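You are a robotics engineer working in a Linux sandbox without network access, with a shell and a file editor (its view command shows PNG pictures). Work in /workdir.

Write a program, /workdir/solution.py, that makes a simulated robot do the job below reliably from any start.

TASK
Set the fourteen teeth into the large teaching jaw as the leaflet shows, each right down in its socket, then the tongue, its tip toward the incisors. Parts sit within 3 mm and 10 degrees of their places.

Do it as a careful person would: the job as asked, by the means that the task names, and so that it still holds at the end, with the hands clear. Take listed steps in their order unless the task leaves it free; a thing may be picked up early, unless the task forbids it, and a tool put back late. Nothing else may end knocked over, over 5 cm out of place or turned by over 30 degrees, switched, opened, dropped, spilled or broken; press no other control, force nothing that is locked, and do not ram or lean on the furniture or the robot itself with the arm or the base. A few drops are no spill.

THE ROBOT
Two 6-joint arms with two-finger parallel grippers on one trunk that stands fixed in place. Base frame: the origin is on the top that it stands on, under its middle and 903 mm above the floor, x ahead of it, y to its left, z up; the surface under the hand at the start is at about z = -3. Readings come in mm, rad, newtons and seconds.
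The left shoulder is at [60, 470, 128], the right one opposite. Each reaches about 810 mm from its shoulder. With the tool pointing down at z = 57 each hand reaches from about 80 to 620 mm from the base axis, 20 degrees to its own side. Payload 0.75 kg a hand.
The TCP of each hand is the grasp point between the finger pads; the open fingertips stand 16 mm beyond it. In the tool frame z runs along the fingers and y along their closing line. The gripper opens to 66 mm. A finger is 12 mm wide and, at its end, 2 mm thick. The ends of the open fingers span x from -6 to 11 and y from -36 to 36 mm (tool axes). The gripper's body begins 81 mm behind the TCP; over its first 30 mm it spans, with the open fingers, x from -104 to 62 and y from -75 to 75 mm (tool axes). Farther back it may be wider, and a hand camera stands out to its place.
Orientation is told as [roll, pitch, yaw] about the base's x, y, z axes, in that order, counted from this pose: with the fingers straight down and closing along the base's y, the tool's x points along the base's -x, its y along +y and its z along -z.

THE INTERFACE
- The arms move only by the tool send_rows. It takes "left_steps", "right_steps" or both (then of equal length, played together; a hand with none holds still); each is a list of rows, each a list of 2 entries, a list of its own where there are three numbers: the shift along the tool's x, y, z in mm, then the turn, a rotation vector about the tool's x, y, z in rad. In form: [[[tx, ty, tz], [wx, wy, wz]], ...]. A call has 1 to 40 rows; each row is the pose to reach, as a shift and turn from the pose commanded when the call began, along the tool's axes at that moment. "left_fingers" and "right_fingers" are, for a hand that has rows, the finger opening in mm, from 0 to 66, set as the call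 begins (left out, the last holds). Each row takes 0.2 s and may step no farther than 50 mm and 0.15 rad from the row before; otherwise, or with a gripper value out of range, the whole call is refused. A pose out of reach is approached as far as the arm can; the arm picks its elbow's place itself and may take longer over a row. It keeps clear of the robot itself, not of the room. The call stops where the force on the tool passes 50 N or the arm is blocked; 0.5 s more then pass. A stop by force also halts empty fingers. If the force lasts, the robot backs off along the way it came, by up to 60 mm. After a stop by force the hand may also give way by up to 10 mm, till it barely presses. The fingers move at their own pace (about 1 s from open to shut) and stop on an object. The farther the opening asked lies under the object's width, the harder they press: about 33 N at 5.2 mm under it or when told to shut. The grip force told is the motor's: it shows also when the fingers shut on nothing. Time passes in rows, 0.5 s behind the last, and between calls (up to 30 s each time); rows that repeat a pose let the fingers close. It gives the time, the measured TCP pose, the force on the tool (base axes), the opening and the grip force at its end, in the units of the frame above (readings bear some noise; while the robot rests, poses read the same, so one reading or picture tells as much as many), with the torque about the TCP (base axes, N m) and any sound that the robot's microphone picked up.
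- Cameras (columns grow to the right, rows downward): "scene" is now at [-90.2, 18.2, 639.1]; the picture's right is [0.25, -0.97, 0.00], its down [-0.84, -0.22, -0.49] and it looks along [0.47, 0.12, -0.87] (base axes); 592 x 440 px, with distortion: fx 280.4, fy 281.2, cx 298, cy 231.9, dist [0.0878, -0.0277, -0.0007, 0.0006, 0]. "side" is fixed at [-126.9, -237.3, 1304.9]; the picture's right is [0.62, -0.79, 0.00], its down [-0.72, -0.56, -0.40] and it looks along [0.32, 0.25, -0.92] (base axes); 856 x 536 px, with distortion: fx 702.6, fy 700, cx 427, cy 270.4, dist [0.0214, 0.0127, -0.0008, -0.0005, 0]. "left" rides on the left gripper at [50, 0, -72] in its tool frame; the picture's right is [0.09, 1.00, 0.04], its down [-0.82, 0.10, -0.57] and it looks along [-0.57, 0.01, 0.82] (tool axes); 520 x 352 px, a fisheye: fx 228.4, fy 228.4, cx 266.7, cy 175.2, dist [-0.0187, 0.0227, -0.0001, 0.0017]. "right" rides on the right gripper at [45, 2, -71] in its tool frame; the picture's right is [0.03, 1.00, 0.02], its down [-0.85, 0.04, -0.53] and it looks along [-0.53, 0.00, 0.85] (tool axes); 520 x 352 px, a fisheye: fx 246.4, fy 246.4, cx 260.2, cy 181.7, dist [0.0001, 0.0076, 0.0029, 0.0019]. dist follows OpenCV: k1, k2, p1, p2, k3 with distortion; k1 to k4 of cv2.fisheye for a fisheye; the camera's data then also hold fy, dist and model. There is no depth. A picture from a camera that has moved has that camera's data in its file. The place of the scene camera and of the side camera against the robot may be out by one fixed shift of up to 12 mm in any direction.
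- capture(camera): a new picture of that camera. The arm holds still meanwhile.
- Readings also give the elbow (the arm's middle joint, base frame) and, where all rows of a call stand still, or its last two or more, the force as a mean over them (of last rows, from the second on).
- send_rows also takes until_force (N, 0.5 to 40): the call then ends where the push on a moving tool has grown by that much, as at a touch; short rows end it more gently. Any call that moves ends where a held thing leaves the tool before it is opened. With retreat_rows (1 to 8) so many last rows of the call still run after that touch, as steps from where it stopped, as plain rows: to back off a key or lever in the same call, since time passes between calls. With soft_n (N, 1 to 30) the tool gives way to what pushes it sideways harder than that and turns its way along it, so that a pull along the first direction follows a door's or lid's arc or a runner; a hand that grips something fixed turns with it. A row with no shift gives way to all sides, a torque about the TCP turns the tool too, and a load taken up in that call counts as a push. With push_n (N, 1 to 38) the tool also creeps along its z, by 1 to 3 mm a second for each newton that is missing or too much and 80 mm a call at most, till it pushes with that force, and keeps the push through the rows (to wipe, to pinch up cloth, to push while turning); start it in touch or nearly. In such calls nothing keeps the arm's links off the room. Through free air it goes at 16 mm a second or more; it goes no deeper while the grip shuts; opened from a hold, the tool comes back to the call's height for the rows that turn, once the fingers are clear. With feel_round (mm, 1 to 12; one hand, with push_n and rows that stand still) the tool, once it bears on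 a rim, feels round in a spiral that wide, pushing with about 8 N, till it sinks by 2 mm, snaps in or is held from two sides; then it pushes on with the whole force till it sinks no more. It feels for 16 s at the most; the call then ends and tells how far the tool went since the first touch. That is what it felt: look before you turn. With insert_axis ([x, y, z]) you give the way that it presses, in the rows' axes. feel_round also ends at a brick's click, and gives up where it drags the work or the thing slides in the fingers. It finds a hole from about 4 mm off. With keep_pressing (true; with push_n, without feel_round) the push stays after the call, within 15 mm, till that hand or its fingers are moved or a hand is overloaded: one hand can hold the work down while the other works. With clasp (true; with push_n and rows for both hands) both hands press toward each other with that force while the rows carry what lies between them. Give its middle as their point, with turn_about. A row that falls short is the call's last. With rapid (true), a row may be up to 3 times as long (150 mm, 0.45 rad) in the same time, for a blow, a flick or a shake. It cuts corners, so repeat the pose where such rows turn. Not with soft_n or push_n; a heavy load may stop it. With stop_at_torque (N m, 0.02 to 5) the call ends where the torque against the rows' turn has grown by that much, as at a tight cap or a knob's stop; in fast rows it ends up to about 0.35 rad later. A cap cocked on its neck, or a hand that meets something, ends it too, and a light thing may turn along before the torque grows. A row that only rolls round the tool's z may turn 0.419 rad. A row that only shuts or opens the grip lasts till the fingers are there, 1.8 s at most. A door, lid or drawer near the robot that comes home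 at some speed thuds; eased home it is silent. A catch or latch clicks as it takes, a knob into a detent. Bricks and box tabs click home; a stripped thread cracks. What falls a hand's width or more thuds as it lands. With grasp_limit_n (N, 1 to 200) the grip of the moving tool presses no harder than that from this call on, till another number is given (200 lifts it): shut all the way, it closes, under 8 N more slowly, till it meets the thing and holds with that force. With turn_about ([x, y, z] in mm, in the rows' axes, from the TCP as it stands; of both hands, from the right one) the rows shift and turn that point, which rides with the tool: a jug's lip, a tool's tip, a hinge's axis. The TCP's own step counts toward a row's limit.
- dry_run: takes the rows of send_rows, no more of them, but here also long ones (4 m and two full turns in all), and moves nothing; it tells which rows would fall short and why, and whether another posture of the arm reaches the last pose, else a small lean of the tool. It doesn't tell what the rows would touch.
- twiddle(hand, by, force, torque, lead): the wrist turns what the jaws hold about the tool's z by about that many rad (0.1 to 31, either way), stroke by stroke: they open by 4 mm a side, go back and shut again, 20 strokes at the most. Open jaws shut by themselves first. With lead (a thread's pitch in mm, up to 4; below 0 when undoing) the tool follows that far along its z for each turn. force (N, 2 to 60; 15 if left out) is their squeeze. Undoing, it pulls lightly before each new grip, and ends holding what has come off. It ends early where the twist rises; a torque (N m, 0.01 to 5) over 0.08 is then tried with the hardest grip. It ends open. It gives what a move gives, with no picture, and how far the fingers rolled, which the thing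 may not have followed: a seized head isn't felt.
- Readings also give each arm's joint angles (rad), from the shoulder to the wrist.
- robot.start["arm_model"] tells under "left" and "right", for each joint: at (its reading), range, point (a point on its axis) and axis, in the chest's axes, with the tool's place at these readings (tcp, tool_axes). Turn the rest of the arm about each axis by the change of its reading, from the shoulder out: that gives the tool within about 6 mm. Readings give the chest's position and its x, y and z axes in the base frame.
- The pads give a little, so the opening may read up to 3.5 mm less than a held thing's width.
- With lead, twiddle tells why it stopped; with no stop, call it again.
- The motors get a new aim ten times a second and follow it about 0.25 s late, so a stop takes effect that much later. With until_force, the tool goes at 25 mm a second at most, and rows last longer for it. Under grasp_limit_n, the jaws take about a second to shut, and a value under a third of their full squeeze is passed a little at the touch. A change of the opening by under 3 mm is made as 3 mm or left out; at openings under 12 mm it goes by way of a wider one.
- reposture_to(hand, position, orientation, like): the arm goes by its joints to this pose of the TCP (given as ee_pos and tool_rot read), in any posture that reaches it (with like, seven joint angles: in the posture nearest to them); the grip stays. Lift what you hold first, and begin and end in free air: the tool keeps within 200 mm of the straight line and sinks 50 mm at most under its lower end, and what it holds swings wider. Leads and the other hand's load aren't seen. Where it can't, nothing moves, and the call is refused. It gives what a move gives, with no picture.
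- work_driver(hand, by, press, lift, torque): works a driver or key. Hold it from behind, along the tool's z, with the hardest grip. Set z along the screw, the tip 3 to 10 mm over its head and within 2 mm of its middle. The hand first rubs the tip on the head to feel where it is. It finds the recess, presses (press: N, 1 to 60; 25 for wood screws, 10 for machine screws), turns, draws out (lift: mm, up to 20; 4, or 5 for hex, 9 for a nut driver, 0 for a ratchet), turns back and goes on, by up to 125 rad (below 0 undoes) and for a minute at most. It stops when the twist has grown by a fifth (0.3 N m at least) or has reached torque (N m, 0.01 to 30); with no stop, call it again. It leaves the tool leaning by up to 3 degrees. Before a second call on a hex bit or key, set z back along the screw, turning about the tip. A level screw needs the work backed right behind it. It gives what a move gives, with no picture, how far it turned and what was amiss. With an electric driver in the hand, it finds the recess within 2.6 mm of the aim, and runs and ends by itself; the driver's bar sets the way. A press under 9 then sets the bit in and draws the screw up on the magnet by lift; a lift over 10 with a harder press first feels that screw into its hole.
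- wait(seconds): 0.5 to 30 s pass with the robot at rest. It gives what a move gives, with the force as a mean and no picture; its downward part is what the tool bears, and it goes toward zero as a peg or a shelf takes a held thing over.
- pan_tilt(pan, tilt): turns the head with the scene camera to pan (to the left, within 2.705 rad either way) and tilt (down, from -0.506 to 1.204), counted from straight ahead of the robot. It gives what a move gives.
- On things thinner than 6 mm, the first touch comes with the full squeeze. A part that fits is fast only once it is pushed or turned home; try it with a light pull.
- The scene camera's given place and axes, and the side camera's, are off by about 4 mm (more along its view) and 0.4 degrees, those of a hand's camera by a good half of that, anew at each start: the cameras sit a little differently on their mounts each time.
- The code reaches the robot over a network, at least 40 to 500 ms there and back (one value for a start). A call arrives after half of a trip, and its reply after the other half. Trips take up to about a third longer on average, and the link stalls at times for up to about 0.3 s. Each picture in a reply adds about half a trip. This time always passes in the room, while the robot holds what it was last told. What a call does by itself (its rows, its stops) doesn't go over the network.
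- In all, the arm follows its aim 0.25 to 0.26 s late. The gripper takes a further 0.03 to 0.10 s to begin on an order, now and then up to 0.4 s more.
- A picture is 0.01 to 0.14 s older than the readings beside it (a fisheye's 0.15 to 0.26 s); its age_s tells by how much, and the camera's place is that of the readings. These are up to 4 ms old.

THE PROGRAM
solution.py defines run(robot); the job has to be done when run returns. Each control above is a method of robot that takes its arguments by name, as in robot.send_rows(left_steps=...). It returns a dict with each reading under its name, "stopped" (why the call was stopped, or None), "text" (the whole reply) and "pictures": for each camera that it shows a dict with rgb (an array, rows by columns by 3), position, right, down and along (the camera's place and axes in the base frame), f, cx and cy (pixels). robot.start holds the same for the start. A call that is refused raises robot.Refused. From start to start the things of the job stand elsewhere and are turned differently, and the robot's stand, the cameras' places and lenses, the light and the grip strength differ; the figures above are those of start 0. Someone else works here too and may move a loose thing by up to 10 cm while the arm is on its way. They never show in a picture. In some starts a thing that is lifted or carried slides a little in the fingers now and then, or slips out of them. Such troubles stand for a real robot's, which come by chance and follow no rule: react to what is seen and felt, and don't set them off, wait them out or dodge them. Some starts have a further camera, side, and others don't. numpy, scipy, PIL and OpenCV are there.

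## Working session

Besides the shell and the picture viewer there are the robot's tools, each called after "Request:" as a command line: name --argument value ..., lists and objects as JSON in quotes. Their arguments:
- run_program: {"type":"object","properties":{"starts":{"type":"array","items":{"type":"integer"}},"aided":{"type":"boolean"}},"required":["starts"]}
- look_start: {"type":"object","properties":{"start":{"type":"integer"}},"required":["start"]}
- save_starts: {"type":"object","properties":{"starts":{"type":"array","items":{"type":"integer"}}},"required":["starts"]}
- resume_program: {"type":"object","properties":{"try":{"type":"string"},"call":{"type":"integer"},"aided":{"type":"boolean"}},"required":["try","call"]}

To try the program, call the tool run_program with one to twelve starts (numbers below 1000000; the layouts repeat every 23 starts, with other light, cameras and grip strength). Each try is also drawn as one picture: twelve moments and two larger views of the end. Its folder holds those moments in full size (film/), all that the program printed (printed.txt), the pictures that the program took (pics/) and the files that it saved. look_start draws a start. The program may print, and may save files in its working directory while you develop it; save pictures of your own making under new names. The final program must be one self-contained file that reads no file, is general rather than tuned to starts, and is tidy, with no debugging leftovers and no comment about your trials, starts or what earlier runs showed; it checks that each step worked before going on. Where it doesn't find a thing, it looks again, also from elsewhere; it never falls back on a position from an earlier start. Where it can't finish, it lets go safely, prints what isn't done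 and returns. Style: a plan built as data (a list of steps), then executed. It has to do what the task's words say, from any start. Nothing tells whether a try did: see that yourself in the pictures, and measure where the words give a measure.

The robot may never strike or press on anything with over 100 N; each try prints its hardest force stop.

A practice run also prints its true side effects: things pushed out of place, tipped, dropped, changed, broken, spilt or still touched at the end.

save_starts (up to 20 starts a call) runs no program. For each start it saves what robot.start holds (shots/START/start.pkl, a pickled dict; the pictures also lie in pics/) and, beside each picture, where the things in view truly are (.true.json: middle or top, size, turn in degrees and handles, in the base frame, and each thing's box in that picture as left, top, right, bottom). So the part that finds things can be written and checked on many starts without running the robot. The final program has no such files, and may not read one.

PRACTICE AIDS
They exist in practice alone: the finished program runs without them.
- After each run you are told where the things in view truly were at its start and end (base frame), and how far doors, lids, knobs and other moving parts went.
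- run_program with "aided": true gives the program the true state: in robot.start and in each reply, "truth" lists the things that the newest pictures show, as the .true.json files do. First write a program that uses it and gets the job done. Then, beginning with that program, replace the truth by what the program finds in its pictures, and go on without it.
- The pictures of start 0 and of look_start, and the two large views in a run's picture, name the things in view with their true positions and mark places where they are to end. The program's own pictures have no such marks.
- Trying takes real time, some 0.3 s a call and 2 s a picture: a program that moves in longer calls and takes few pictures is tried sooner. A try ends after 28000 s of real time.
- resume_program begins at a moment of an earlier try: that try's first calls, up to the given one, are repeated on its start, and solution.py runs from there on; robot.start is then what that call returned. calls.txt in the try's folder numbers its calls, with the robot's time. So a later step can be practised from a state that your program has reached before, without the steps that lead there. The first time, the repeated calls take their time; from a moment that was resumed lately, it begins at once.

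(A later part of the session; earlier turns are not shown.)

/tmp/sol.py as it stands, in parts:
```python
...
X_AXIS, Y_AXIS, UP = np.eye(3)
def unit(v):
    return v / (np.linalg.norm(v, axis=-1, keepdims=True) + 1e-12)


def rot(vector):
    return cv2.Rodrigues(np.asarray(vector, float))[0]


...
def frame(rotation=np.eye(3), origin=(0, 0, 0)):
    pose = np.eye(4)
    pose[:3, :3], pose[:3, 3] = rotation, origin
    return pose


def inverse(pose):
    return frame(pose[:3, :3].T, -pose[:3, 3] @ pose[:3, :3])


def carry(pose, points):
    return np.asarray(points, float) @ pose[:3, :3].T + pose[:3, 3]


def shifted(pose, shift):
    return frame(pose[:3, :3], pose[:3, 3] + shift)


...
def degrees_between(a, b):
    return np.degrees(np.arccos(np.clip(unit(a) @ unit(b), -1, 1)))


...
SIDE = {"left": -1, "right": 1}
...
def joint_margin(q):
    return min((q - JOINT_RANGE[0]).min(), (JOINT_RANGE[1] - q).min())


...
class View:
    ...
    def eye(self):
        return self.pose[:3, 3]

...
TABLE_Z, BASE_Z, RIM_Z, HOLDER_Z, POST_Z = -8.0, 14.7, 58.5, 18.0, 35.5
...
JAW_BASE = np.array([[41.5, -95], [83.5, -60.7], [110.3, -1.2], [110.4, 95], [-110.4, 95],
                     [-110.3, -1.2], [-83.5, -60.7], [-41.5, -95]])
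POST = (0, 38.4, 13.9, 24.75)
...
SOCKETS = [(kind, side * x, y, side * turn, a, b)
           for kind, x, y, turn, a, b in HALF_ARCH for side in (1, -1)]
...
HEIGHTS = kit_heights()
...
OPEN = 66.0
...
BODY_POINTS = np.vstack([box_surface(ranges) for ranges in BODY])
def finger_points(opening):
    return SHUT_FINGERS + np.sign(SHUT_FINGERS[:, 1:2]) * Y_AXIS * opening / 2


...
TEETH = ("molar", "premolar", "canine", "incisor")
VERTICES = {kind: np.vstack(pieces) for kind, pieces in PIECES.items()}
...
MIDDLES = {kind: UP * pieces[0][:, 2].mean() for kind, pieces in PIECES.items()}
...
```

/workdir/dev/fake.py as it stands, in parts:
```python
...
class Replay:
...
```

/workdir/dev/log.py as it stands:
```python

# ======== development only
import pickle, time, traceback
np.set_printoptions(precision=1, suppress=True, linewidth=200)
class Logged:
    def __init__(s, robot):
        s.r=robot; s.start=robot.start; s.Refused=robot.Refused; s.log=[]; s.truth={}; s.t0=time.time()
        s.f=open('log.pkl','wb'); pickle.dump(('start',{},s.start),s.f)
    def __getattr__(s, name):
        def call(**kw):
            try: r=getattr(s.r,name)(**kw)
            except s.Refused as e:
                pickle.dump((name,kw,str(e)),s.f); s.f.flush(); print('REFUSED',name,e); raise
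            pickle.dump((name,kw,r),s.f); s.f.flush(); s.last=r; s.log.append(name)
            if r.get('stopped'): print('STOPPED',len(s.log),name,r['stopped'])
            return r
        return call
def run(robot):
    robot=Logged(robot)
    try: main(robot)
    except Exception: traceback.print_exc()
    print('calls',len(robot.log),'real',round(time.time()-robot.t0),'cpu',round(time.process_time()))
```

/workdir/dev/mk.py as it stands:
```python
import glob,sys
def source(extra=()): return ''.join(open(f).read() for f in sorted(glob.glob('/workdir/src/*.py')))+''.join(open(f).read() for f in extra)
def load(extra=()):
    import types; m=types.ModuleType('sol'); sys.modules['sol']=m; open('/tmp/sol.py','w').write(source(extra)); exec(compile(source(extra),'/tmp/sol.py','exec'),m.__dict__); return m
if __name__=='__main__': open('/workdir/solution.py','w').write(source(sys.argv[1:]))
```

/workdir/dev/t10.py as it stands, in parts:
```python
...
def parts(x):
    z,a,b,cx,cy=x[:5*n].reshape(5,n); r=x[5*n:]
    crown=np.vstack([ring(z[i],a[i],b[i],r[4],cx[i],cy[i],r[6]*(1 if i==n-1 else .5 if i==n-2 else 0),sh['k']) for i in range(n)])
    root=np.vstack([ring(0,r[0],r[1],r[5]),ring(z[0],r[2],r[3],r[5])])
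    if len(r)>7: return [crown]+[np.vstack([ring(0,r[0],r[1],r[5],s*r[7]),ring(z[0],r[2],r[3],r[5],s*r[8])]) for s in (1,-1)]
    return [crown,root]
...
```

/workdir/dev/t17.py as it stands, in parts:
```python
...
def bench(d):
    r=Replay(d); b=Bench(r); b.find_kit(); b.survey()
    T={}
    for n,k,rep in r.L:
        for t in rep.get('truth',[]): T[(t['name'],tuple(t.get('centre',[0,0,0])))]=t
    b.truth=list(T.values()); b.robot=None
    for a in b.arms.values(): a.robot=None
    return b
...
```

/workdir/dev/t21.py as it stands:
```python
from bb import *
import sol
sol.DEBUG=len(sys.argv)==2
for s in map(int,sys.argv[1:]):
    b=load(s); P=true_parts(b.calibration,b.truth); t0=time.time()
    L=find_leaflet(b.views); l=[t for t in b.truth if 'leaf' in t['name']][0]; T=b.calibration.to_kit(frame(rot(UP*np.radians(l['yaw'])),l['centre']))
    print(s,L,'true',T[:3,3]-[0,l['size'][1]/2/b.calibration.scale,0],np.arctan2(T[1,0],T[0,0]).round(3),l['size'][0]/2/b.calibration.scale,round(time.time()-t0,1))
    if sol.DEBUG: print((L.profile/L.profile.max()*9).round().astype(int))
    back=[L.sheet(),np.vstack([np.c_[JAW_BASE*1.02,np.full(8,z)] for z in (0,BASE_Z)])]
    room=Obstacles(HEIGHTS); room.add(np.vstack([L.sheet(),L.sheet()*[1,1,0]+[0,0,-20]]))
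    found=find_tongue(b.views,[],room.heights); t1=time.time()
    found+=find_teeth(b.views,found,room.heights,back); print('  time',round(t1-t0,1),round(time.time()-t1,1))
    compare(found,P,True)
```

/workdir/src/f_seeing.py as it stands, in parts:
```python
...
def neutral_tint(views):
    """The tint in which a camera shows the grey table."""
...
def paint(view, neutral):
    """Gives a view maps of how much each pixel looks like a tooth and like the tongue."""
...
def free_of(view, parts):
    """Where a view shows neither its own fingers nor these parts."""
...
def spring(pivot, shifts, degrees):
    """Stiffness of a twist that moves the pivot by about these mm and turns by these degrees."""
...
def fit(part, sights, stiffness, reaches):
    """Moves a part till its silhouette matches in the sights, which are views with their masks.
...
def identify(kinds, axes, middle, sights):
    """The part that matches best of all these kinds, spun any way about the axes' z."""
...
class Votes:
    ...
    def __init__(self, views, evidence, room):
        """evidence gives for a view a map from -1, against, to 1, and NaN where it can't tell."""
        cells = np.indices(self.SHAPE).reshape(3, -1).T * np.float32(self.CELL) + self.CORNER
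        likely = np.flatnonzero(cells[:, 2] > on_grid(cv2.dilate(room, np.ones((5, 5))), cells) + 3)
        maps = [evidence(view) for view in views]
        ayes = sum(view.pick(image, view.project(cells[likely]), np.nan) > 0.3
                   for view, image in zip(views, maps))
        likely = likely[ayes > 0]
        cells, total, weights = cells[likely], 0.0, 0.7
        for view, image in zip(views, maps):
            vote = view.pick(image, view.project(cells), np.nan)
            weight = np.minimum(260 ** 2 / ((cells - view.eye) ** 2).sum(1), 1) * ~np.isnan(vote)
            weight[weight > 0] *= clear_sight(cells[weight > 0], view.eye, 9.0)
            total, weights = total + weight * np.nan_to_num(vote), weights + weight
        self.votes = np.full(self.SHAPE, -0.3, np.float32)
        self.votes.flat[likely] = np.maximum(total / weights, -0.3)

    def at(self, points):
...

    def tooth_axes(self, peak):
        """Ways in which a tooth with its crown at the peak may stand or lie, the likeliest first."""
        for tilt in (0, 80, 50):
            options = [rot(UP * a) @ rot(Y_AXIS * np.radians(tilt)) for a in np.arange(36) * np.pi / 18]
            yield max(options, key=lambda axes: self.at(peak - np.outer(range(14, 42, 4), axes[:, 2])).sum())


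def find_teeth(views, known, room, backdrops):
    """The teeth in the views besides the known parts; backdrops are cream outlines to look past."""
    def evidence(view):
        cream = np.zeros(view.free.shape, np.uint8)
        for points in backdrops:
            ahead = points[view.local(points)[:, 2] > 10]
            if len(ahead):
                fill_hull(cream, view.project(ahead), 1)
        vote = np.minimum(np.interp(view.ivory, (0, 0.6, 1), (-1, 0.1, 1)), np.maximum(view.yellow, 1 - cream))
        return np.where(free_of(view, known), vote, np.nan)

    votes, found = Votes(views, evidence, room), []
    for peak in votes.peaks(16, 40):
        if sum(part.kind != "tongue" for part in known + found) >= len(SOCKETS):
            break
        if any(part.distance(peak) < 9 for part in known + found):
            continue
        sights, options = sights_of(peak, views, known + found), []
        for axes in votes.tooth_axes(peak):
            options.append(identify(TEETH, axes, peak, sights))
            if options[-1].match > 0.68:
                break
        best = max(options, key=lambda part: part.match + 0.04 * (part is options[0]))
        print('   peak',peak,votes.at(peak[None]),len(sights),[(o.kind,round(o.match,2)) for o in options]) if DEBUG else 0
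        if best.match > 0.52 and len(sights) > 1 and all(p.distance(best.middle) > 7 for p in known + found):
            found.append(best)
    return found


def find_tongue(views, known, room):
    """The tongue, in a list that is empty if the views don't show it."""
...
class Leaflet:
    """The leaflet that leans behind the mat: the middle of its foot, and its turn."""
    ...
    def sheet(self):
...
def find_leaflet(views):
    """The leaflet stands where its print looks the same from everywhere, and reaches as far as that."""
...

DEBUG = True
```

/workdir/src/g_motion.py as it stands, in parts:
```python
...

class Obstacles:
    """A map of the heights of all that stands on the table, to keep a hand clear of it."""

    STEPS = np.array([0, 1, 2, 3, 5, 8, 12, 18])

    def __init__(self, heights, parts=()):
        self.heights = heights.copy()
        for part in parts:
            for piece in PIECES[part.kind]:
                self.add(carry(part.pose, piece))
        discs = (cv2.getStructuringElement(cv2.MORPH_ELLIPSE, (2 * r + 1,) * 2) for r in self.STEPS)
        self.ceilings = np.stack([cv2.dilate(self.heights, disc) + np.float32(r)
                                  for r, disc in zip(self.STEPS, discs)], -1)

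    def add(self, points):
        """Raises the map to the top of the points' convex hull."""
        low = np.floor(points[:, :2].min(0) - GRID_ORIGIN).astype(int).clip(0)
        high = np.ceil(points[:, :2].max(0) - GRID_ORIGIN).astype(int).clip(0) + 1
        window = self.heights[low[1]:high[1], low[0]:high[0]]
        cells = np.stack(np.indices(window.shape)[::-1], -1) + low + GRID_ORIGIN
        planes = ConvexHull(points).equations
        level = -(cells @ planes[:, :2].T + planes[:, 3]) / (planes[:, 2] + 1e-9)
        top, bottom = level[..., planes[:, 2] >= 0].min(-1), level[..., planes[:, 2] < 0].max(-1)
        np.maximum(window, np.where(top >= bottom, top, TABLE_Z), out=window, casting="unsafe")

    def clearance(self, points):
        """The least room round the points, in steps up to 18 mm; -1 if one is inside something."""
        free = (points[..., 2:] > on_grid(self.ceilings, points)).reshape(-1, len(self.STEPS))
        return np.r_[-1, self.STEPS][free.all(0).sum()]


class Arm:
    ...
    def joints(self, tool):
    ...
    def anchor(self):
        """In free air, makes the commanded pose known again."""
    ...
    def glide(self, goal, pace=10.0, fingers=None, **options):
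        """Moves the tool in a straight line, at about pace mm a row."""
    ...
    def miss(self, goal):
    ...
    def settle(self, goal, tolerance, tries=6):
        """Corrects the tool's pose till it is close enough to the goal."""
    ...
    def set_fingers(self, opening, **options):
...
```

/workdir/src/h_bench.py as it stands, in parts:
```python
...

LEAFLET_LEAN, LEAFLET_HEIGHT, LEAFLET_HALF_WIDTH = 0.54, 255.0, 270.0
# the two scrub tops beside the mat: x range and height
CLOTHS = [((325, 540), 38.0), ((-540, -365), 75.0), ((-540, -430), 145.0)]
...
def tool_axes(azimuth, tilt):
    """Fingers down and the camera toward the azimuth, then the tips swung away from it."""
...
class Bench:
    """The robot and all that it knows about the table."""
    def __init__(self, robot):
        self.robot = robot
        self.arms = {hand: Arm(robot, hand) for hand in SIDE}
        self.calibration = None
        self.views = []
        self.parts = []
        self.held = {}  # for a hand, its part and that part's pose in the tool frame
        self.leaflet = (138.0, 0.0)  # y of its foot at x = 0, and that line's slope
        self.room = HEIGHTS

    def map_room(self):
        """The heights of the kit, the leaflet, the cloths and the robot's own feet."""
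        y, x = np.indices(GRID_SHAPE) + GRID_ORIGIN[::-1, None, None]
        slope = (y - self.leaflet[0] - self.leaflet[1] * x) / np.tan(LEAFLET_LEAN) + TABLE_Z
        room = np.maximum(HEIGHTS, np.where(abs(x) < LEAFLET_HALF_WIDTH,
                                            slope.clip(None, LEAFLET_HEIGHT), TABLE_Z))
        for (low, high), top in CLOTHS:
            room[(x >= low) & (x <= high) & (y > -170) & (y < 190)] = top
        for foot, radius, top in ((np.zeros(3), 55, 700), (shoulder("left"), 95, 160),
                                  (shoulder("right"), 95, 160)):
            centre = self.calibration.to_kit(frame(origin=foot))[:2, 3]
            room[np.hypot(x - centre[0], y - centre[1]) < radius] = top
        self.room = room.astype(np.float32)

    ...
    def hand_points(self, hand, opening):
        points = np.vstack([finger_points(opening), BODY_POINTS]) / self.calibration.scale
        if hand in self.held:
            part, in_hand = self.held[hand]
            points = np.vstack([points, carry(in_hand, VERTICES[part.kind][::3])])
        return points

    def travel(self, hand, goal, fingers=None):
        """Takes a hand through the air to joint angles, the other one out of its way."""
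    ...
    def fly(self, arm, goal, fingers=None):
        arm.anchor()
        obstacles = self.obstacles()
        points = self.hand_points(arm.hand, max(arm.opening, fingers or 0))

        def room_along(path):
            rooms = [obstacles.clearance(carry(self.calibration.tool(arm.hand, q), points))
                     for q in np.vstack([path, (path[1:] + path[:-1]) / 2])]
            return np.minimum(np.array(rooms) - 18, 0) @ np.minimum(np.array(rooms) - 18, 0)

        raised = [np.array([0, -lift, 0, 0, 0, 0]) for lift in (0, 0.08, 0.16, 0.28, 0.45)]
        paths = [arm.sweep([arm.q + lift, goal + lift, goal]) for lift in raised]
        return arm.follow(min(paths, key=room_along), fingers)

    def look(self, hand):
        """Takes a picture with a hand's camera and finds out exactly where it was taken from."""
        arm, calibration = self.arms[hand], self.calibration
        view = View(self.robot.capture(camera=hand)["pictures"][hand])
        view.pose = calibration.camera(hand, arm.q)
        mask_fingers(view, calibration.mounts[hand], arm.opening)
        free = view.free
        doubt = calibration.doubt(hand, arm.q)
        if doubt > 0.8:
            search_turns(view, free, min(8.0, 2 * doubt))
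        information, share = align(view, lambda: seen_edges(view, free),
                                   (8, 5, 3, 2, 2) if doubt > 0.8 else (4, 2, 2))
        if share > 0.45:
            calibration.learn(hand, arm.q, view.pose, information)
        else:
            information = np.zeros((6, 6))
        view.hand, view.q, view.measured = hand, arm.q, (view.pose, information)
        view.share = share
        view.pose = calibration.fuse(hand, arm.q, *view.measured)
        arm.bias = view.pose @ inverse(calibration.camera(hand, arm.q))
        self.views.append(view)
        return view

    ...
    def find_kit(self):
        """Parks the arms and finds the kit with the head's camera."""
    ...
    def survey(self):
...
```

View /workdir/v/a.png

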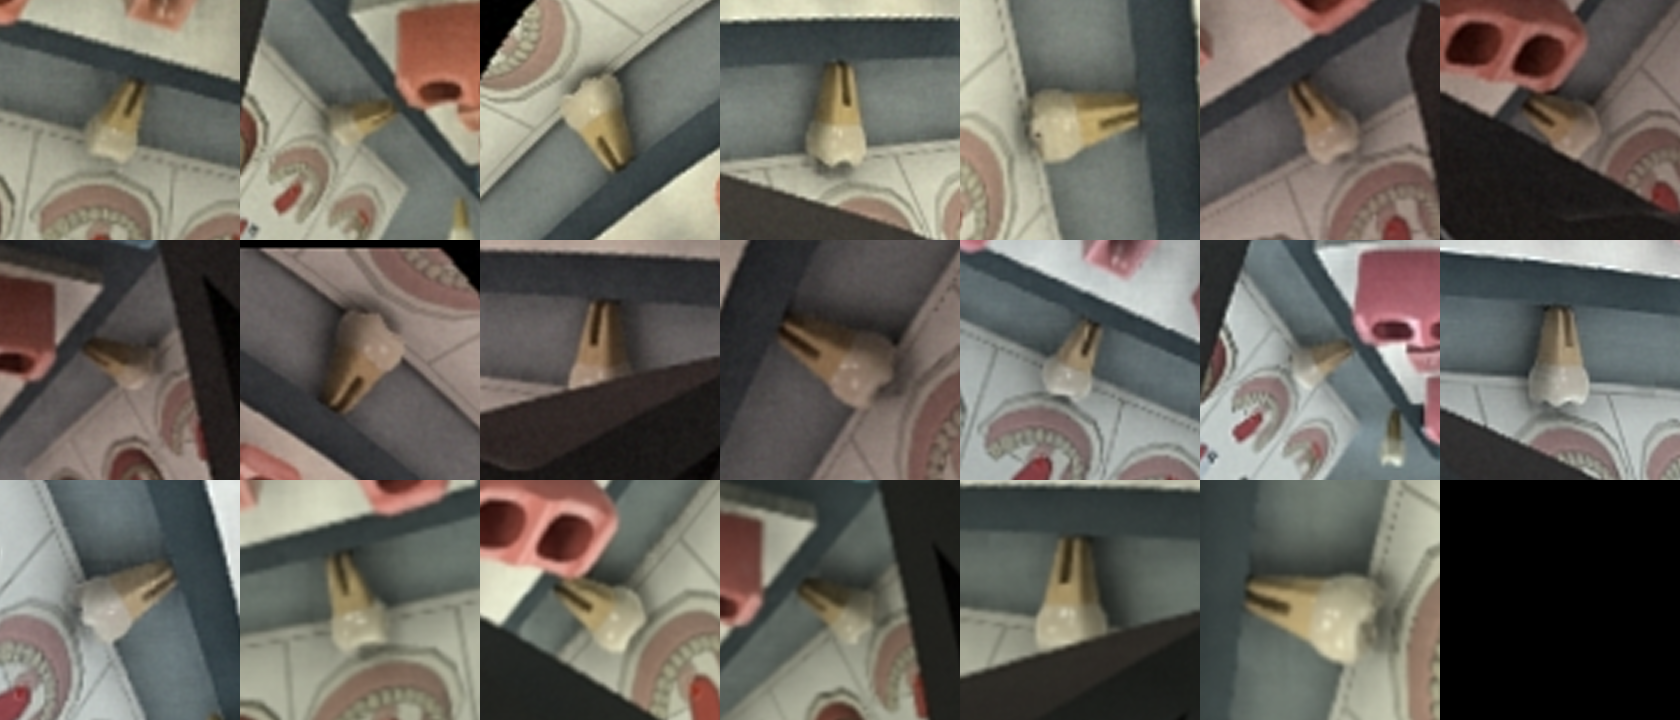

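```bash
cd /workdir && python3 - <<'E'
s=open('/workdir/src/f_seeing.py').read()
a=s.index('    def tooth_axes'); b=s.index('def find_teeth')
s=s[:a]+'''    def tooth_poses(self, peak):
        """Axes and middles of a tooth that stands, lies or leans through the peak."""
        yield np.eye(3), peak
        body = np.array([(x * r, y * r, z) for x, y in product((-1, 0, 1), repeat=2)
                         for z, r in ((6, 7), (0, 8), (-6, 7), (-14, 5), (-22, 4), (-30, 2))])
        for tilt, count in ((80, 2), (50, 1)):
            turns = [rot(UP * a) @ rot(Y_AXIS * np.radians(tilt)) for a in np.arange(36) * np.pi / 18]
            options = [(axes, peak + axes[:, 2] * along) for axes in turns for along in range(0, 33, 4)]
            for _ in range(count):
                best = max(options, key=lambda option: self.at(carry(frame(*option), body)).sum())
                options = [option for option in options if option[0][:, 2] @ best[0][:, 2] < 0]
                yield best


'''+s[b:]
s=s.replace('''        for axes in votes.tooth_axes(peak):
            options.append(identify(TEETH, axes, peak, sights))''','''        for axes, middle in votes.tooth_poses(peak):
            options.append(identify(TEETH, axes, middle, sights))''')
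s=s.replace("np.nan) > 0.3\n","np.nan) >= 0\n").replace("likely[ayes > 0]","likely[ayes > 1]")
open('/workdir/src/f_seeing.py','w').write(s)
E
sed -i '/L.profile/d' dev/t21.py; export OMP_NUM_THREADS=1; (python3 dev/t21.py 0 8 12 > /tmp/a.txt &  python3 dev/t21.py 14 16 19 > /tmp/b.txt; wait); cat /tmp/a.txt /tmp/b.txt | grep -v Leaflet
```

```text
  time 2.4 13.4
  align [0.39 8.24 3.23] 0.41 0.9944 found 15 of 15
  premolar True [-242. -152.   18.] [-0.18 -0.11  0.18] yaw -1 tilt 0/0 m 0.68
  premolar True [  20. -173.   -2.] [ 0.14 -0.69 -0.91] yaw 0 tilt 81/81 m 0.75
  time 2.5 13.2
  align [-0.02 -2.22 -0.22] 0.09 0.9974 found 15 of 15
  molar    True [-25. 152.   4.] [ 0.05 -0.31 -1.62] yaw 1 tilt 78/77 m 0.72
  time 1.9 12.4
  align [-1.95 -1.56  0.83] 0.19 0.9975 found 15 of 15
  premolar True [327. -39.   6.] [ 1.02  0.15 -0.19] yaw -6 tilt 67/68 m 0.78
  premolar True [-261.  134.   21.] [ 0.33  0.23 -0.42] yaw 1 tilt 0/0 m 0.68
  time 2.2 11.3
  align [-2.75 -2.5   3.68] 0.15 0.9943 found 15 of 15
  premolar True [ 198. -163.   -3.] [ 0.35 -0.32 -0.35] yaw 31 tilt 81/82 m 0.78
  molar    True [-322.  -97.    2.] [-0.22 -0.02 -1.18] yaw 1 tilt 75/75 m 0.73
  time 2.3 12.1
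  align [5.23 0.53 0.97] -0.77 0.9983 found 15 of 15
  premolar True [-25. 152.  -1.] [ 0.31  0.   -1.21] yaw 33 tilt 83/82 m 0.76
  canine   True [167. -99.  37.] [ 0.01 -0.26  0.39] yaw 2 tilt 0/0 m 0.70
  time 2.1 10.5
  align [ 3.35 -1.82  3.23] 0.29 0.9941 found 15 of 15
  molar    True [-35. 152.   6.] [ 0.19 -0.59 -1.89] yaw -69 tilt 68/67 m 0.68
```

```bash
cd /workdir && python3 - <<'E'
s=open('/workdir/src/f_seeing.py').read()
import re
s=re.sub(r"\n *print\('   (peak|tongue)'.*","",s).replace("DEBUG = True\n","")
open('/workdir/src/f_seeing.py','w').write(s)
s=open('/workdir/src/h_bench.py').read()
s=s.replace("LEAFLET_LEAN, LEAFLET_HEIGHT, LEAFLET_HALF_WIDTH = 0.54, 255.0, 270.0\n","")
s=s.replace("        self.leaflet = (138.0, 0.0)  # y of its foot at x = 0, and that line's slope\n","        self.neutral = {}  # for a hand, the table's tint in its camera\n        self.leaflet = Leaflet()\n")
s=s.replace('''        slope = (y - self.leaflet[0] - self.leaflet[1] * x) / np.tan(LEAFLET_LEAN) + TABLE_Z
        room = np.maximum(HEIGHTS, np.where(abs(x) < LEAFLET_HALF_WIDTH,
                                            slope.clip(None, LEAFLET_HEIGHT), TABLE_Z))
''','''        room, sheet = HEIGHTS.copy(), self.leaflet.sheet()
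        raise_to_hull(room, np.vstack([sheet, sheet * [1, 1, 0] + [0, 30, 2 * TABLE_Z]]))
''').replace("room.astype(np.float32)","room")
s=s.replace('''        arm.anchor()
        obstacles = self.obstacles()''','''        arm.anchor()
        arm.bias = np.eye(4)
        obstacles = self.obstacles()''')
s=s.replace('''        free = view.free
''','''        if hand in self.held:
            part, in_hand = self.held[hand]
            part.pose = calibration.tool(hand, arm.q) @ in_hand
        free = free_of(view, self.parts)
''')
s=s.replace('''        self.views.append(view)
''','''        if hand in self.neutral:
            paint(view, self.neutral[hand])
        self.views.append(view)
''')
s=s.rstrip()+'''
        for hand in SIDE:
            self.neutral[hand] = neutral_tint([view for view in self.views if view.hand == hand])
        for view in self.views:
            paint(view, self.neutral[view.hand])
        self.leaflet = find_leaflet(self.views)
        self.map_room()
        self.find_parts(self.views)

    def find_parts(self, views):
        """Adds the parts that these views show and that aren't known yet."""
        if not any(part.kind == "tongue" for part in self.parts):
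            self.parts += find_tongue(views, self.parts, self.room)
        jaw_base = np.array([[*corner * 1.02, z] for corner in JAW_BASE for z in (0, BASE_Z)])
        self.parts += find_teeth(views, self.parts, self.room, [self.leaflet.sheet(), jaw_base])


'''
open('/workdir/src/h_bench.py','w').write(s)
s=open('/workdir/src/g_motion.py').read()
a=s.index('    def add(self'); b=s.index('    def clearance')
add=s[a:b]; s=s[:a]+s[b:]
add=''.join(l[4:] if l.startswith('    ') else l for l in add.splitlines(True)).replace('def add(self, points)','def raise_to_hull(heights, points)').replace('self.heights','heights').replace('Raises the map','Raises a map of heights')
s=s.replace('class Obstacles:',add+'\nclass Obstacles:').replace('self.add(carry','raise_to_hull(self.heights, carry')
open('/workdir/src/g_motion.py','w').write(s)
E
cat > src/i_planner.py <<'E'
# ---------------------------------------------------------------------- choosing a move

NECK = {"incisor": 31.2, "canine": 37.5, "premolar": 32.9, "molar": 27.7, "tongue": 19.0}
# the heights at which a part is pinched along its y and along its x
GRIP_HEIGHT = {"incisor": (37, 44), "canine": (43.5, 49.5), "premolar": (45, 45),
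               "molar": (40.5, 40.5), "tongue": (31, 31)}
PAD = np.array([3, 0, 10.5])  # where the fingers pinch, in the tool frame


@dataclass(eq=False)
class Place:
    """A pose in which a part can be left; mouth is the height at which its root enters."""

    pose: np.ndarray
    mouth: float
    seat: "Seat" = None


@dataclass(eq=False)
class Seat:
    """Where a part is to end."""

    name: str
    kind: str
    pose: np.ndarray
    part: Part = None

    def places(self):
        spins = (0,) if self.kind == "tongue" else (0, np.pi)
        mouth = POST_Z if self.kind == "tongue" else RIM_Z
        return [Place(self.pose @ frame(rot(UP * spin)), mouth, self) for spin in spins]


def jaw_seats():
    seats = [Seat(f"{kind} {k // 2 + 1} from the back, {'right' if x > 0 else 'left'}", kind,
                  frame(rot(UP * turn), (x, y, RIM_Z - NECK[kind])))
             for k, (kind, x, y, turn, _, _) in enumerate(SOCKETS)]
    return seats + [Seat("tongue", "tongue", frame(rot(-UP * np.pi / 2), (*POST[:2], POST_Z - NECK["tongue"])))]


@dataclass(eq=False)
class Grip:
    hand: str
    tool: np.ndarray  # in the part's frame
    width: float
    cost: float


def grips_for(kind):
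    grips = []
    spins = (0, 180) if kind == "tongue" else (0, 90, 180, 270)
    for hand, spin, tilt in product(SIDE, spins, range(-110, 111, 10)):
        axes, lengthwise = tool_axes(*np.radians([spin, tilt])), spin % 180 == 90
        tool = frame(axes, UP * GRIP_HEIGHT[kind][lengthwise] - axes @ PAD)
        grips.append(Grip(hand, tool, np.ptp(VERTICES[kind] @ axes[:, 1]), (tilt / 35) ** 2 + 0.5 * lengthwise))
    return grips


@dataclass(eq=False)
class Move:
    part: Part
    grip: Grip
    place: Place
    cost: float


def way_out(tool):
    """The way up that keeps a part between the open fingers."""
    return unit(UP - tool[:3, 1] * tool[2, 1])


class Planner:
    """Rates the grips with which one part can be taken or left at given poses."""

    def __init__(self, bench, part):
        self.part, self.calibration = part, bench.calibration
        self.obstacles = bench.obstacles(without=[part])
        self.grips = grips_for(part.kind)

    def strain(self, grip, pose, gap):
        """How awkward a grip is at a pose, with the fingers opened by a gap on each side."""
        tool, scale = pose @ grip.tool, self.calibration.scale
        if tool[2, 2] > -0.2 or abs(tool[2, 1]) > 0.72:
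            return np.inf
        margin = min(joint_margin(self.calibration.joints(grip.hand, shifted(tool, UP * lift)))
                     for lift in (0, 50))
        if margin < 0.03:
            return np.inf
        fingers = np.vstack([finger_points(grip.width * scale + extra) for extra in (0, 2 * gap)])
        finger_room = self.obstacles.clearance(carry(tool, fingers / scale))
        body_room = self.obstacles.clearance(carry(tool, BODY_POINTS / scale))
        if finger_room < 0 or body_room < 5:
            return np.inf
        return 3 / (finger_room + 0.7) + 15 / body_room + 0.15 / margin

    def strains(self, pose, gap):
        return np.array([self.strain(grip, pose, gap) + grip.cost / 2 for grip in self.grips])

    def direct_moves(self, seats):
        taking = self.strains(self.part.pose, 4)
        for place in (place for seat in seats for place in seat.places()):
            costs = taking + self.strains(shifted(place.pose, 3 * UP), 2.5)
            if np.isfinite(costs.min()):
                yield Move(self.part, self.grips[costs.argmin()], place, costs.min())


E
cat > dev/x2.py <<'E'
def fmt(T):
    r=np.degrees(Rotation.from_matrix(T[:3,:3]).as_rotvec()); return '[%.1f %.1f %.1f|%.1f %.1f %.1f]'%(*T[:3,3],*r)
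def force(arm): return np.array(arm.reply[arm.hand+'_contact_force'])
def refit(b,view,part,stiff,reaches=(8,5,3,2,2)):
    old=part.pose; m,n=fit(part,[(view,free_of(view,[p for p in b.parts if p is not part]))],stiff,reaches)
    P=frame(origin=MIDDLES[part.kind]); return f'{m:.2f}/{n} '+fmt(inverse(old@P)@part.pose@P)
def do(b,mv):
    part,grip,place=mv.part,mv.grip,mv.place; h=grip.hand; arm=b.arms[h]; c=b.calibration; M=MIDDLES[part.kind]
    print('==',len(b.robot.log),place.seat.name,h,'from',part.pose[:3,3],'grip y',grip.tool[:3,1],'tilt',round(degrees_between(grip.tool[:3,2],-UP)),'cost',round(mv.cost,1))
    T=part.pose@grip.tool; hov=shifted(T,way_out(T)*45)
    b.travel(h,c.joints(h,hov),OPEN); v=b.look(h); print(' hover',round(v.share,2),round(arm.miss(hov),1),refit(b,v,part,spring(M,.7,(1,1,3))))
    T=part.pose@grip.tool; op=min(OPEN,grip.width*c.scale+12)
    arm.glide(shifted(T,way_out(T)*28),fingers=op); m0=arm.settle(shifted(T,way_out(T)*28),1.5); arm.glide(T,6); m1=arm.miss(T); n=len(b.robot.log); m2=arm.settle(T,.7); n=len(b.robot.log)-n
    v=b.look(h); print(' at',round(v.share,2),np.array([m0,m1,m2]),n,refit(b,v,part,spring(M,.7,(1,1,3))))
    arm.set_fingers(0,grasp_limit_n=GRIP); w=arm.opening; inh=inverse(arm.tool)@part.pose; b.held[h]=(part,inh)
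    arm.glide(shifted(arm.tool,UP*45),8); v=b.look(h); part.pose=arm.tool@inh
    print(' held w',round(w,1),'of',round(grip.width*c.scale,1),'F',arm.reply[h+'_grip_force'],refit(b,v,part,spring(M,1,6),(10,7,5,3,2,2)))
    if arm.opening<5: b.held.pop(h); b.parts.remove(part); return
    inh=inverse(arm.tool)@part.pose; b.held[h]=(part,inh); depth=place.mouth-place.pose[2,3]
    goal=lambda z: shifted(place.pose,UP*z)@inverse(inh)
    b.travel(h,c.joints(h,goal(depth+35))); arm.glide(goal(depth+6),8); v=b.look(h); part.pose=arm.tool@inh
    print(' above',round(v.share,2),refit(b,v,part,spring(M,.7,3))); inh=inverse(arm.tool)@part.pose; b.held[h]=(part,inh)
    arm.settle(goal(depth+3),1); s=''
    for z in (depth*.55,depth*.25,3,0,-2,-4):
        arm.glide(goal(z),5,in_air=False); s+=f' z{z:.0f}:{(inverse(place.pose)@arm.tool@inh)[:3,3]}F{force(arm)[2]:.0f}'
    print(s); v=b.look(h); part.pose=arm.tool@inh; print(' down',round(v.share,2),refit(b,v,part,spring(M,1.5,4)),fmt(inverse(place.pose)@part.pose))
    arm.set_fingers(min(OPEN,grip.width*c.scale+6)); b.held.pop(h); arm.glide(shifted(arm.tool,UP*40),6); arm.set_fingers(OPEN)
    v=b.look(h); print(' seated',refit(b,v,part,spring(M,(.5,.5,3),4))[:8],fmt(inverse(place.pose)@part.pose)); part.seated=True; place.seat.part=part
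GRIP=15
def main(robot):
    b=Bench(robot); b.find_kit(); b.survey(); seats=jaw_seats(); print(len(b.parts),'parts',b.calibration.scale); main.b=b
    for kind in ('molar','molar','premolar','canine','incisor','incisor','tongue'):
        mv=[m for p in b.parts if p.kind==kind and not p.seated for m in Planner(b,p).direct_moves([s for s in seats if s.kind==kind and not s.part])]
        if mv: do(b,min(mv,key=lambda m:m.cost))
        else: print('no move',kind)
E
cat > dev/rp.py <<'E'
"""replay a run's log with the current sources: rp.py run_dir main.py"""
import sys,traceback; sys.path.insert(0,'dev')
import mk; from fake import Replay
import numpy as np
def replay(d,extra):
    S=mk.load(extra); np.set_printoptions(precision=1,suppress=True,linewidth=200); r=Replay(d)
    type(r).log=property(lambda s:[0]*s.k)
    try: S.main(r)
    except StopIteration as e: print(e)
    return S,r
if __name__=='__main__': replay(sys.argv[1],sys.argv[2:])
E
export OMP_NUM_THREADS=1; time python3 dev/rp.py runs/009_start12 dev/x2.py; python3 dev/mk.py dev/log.py dev/x2.py
```

```text
15 parts 0.9670201032253884
== 41 molar 2 from the back, right right from [207.5   8.    0.5] grip y [-0. -1.  0.] tilt 0 cost 2.7
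end of log
real	0m23.968s
user	0m23.145s
sys	0m0.824s
```

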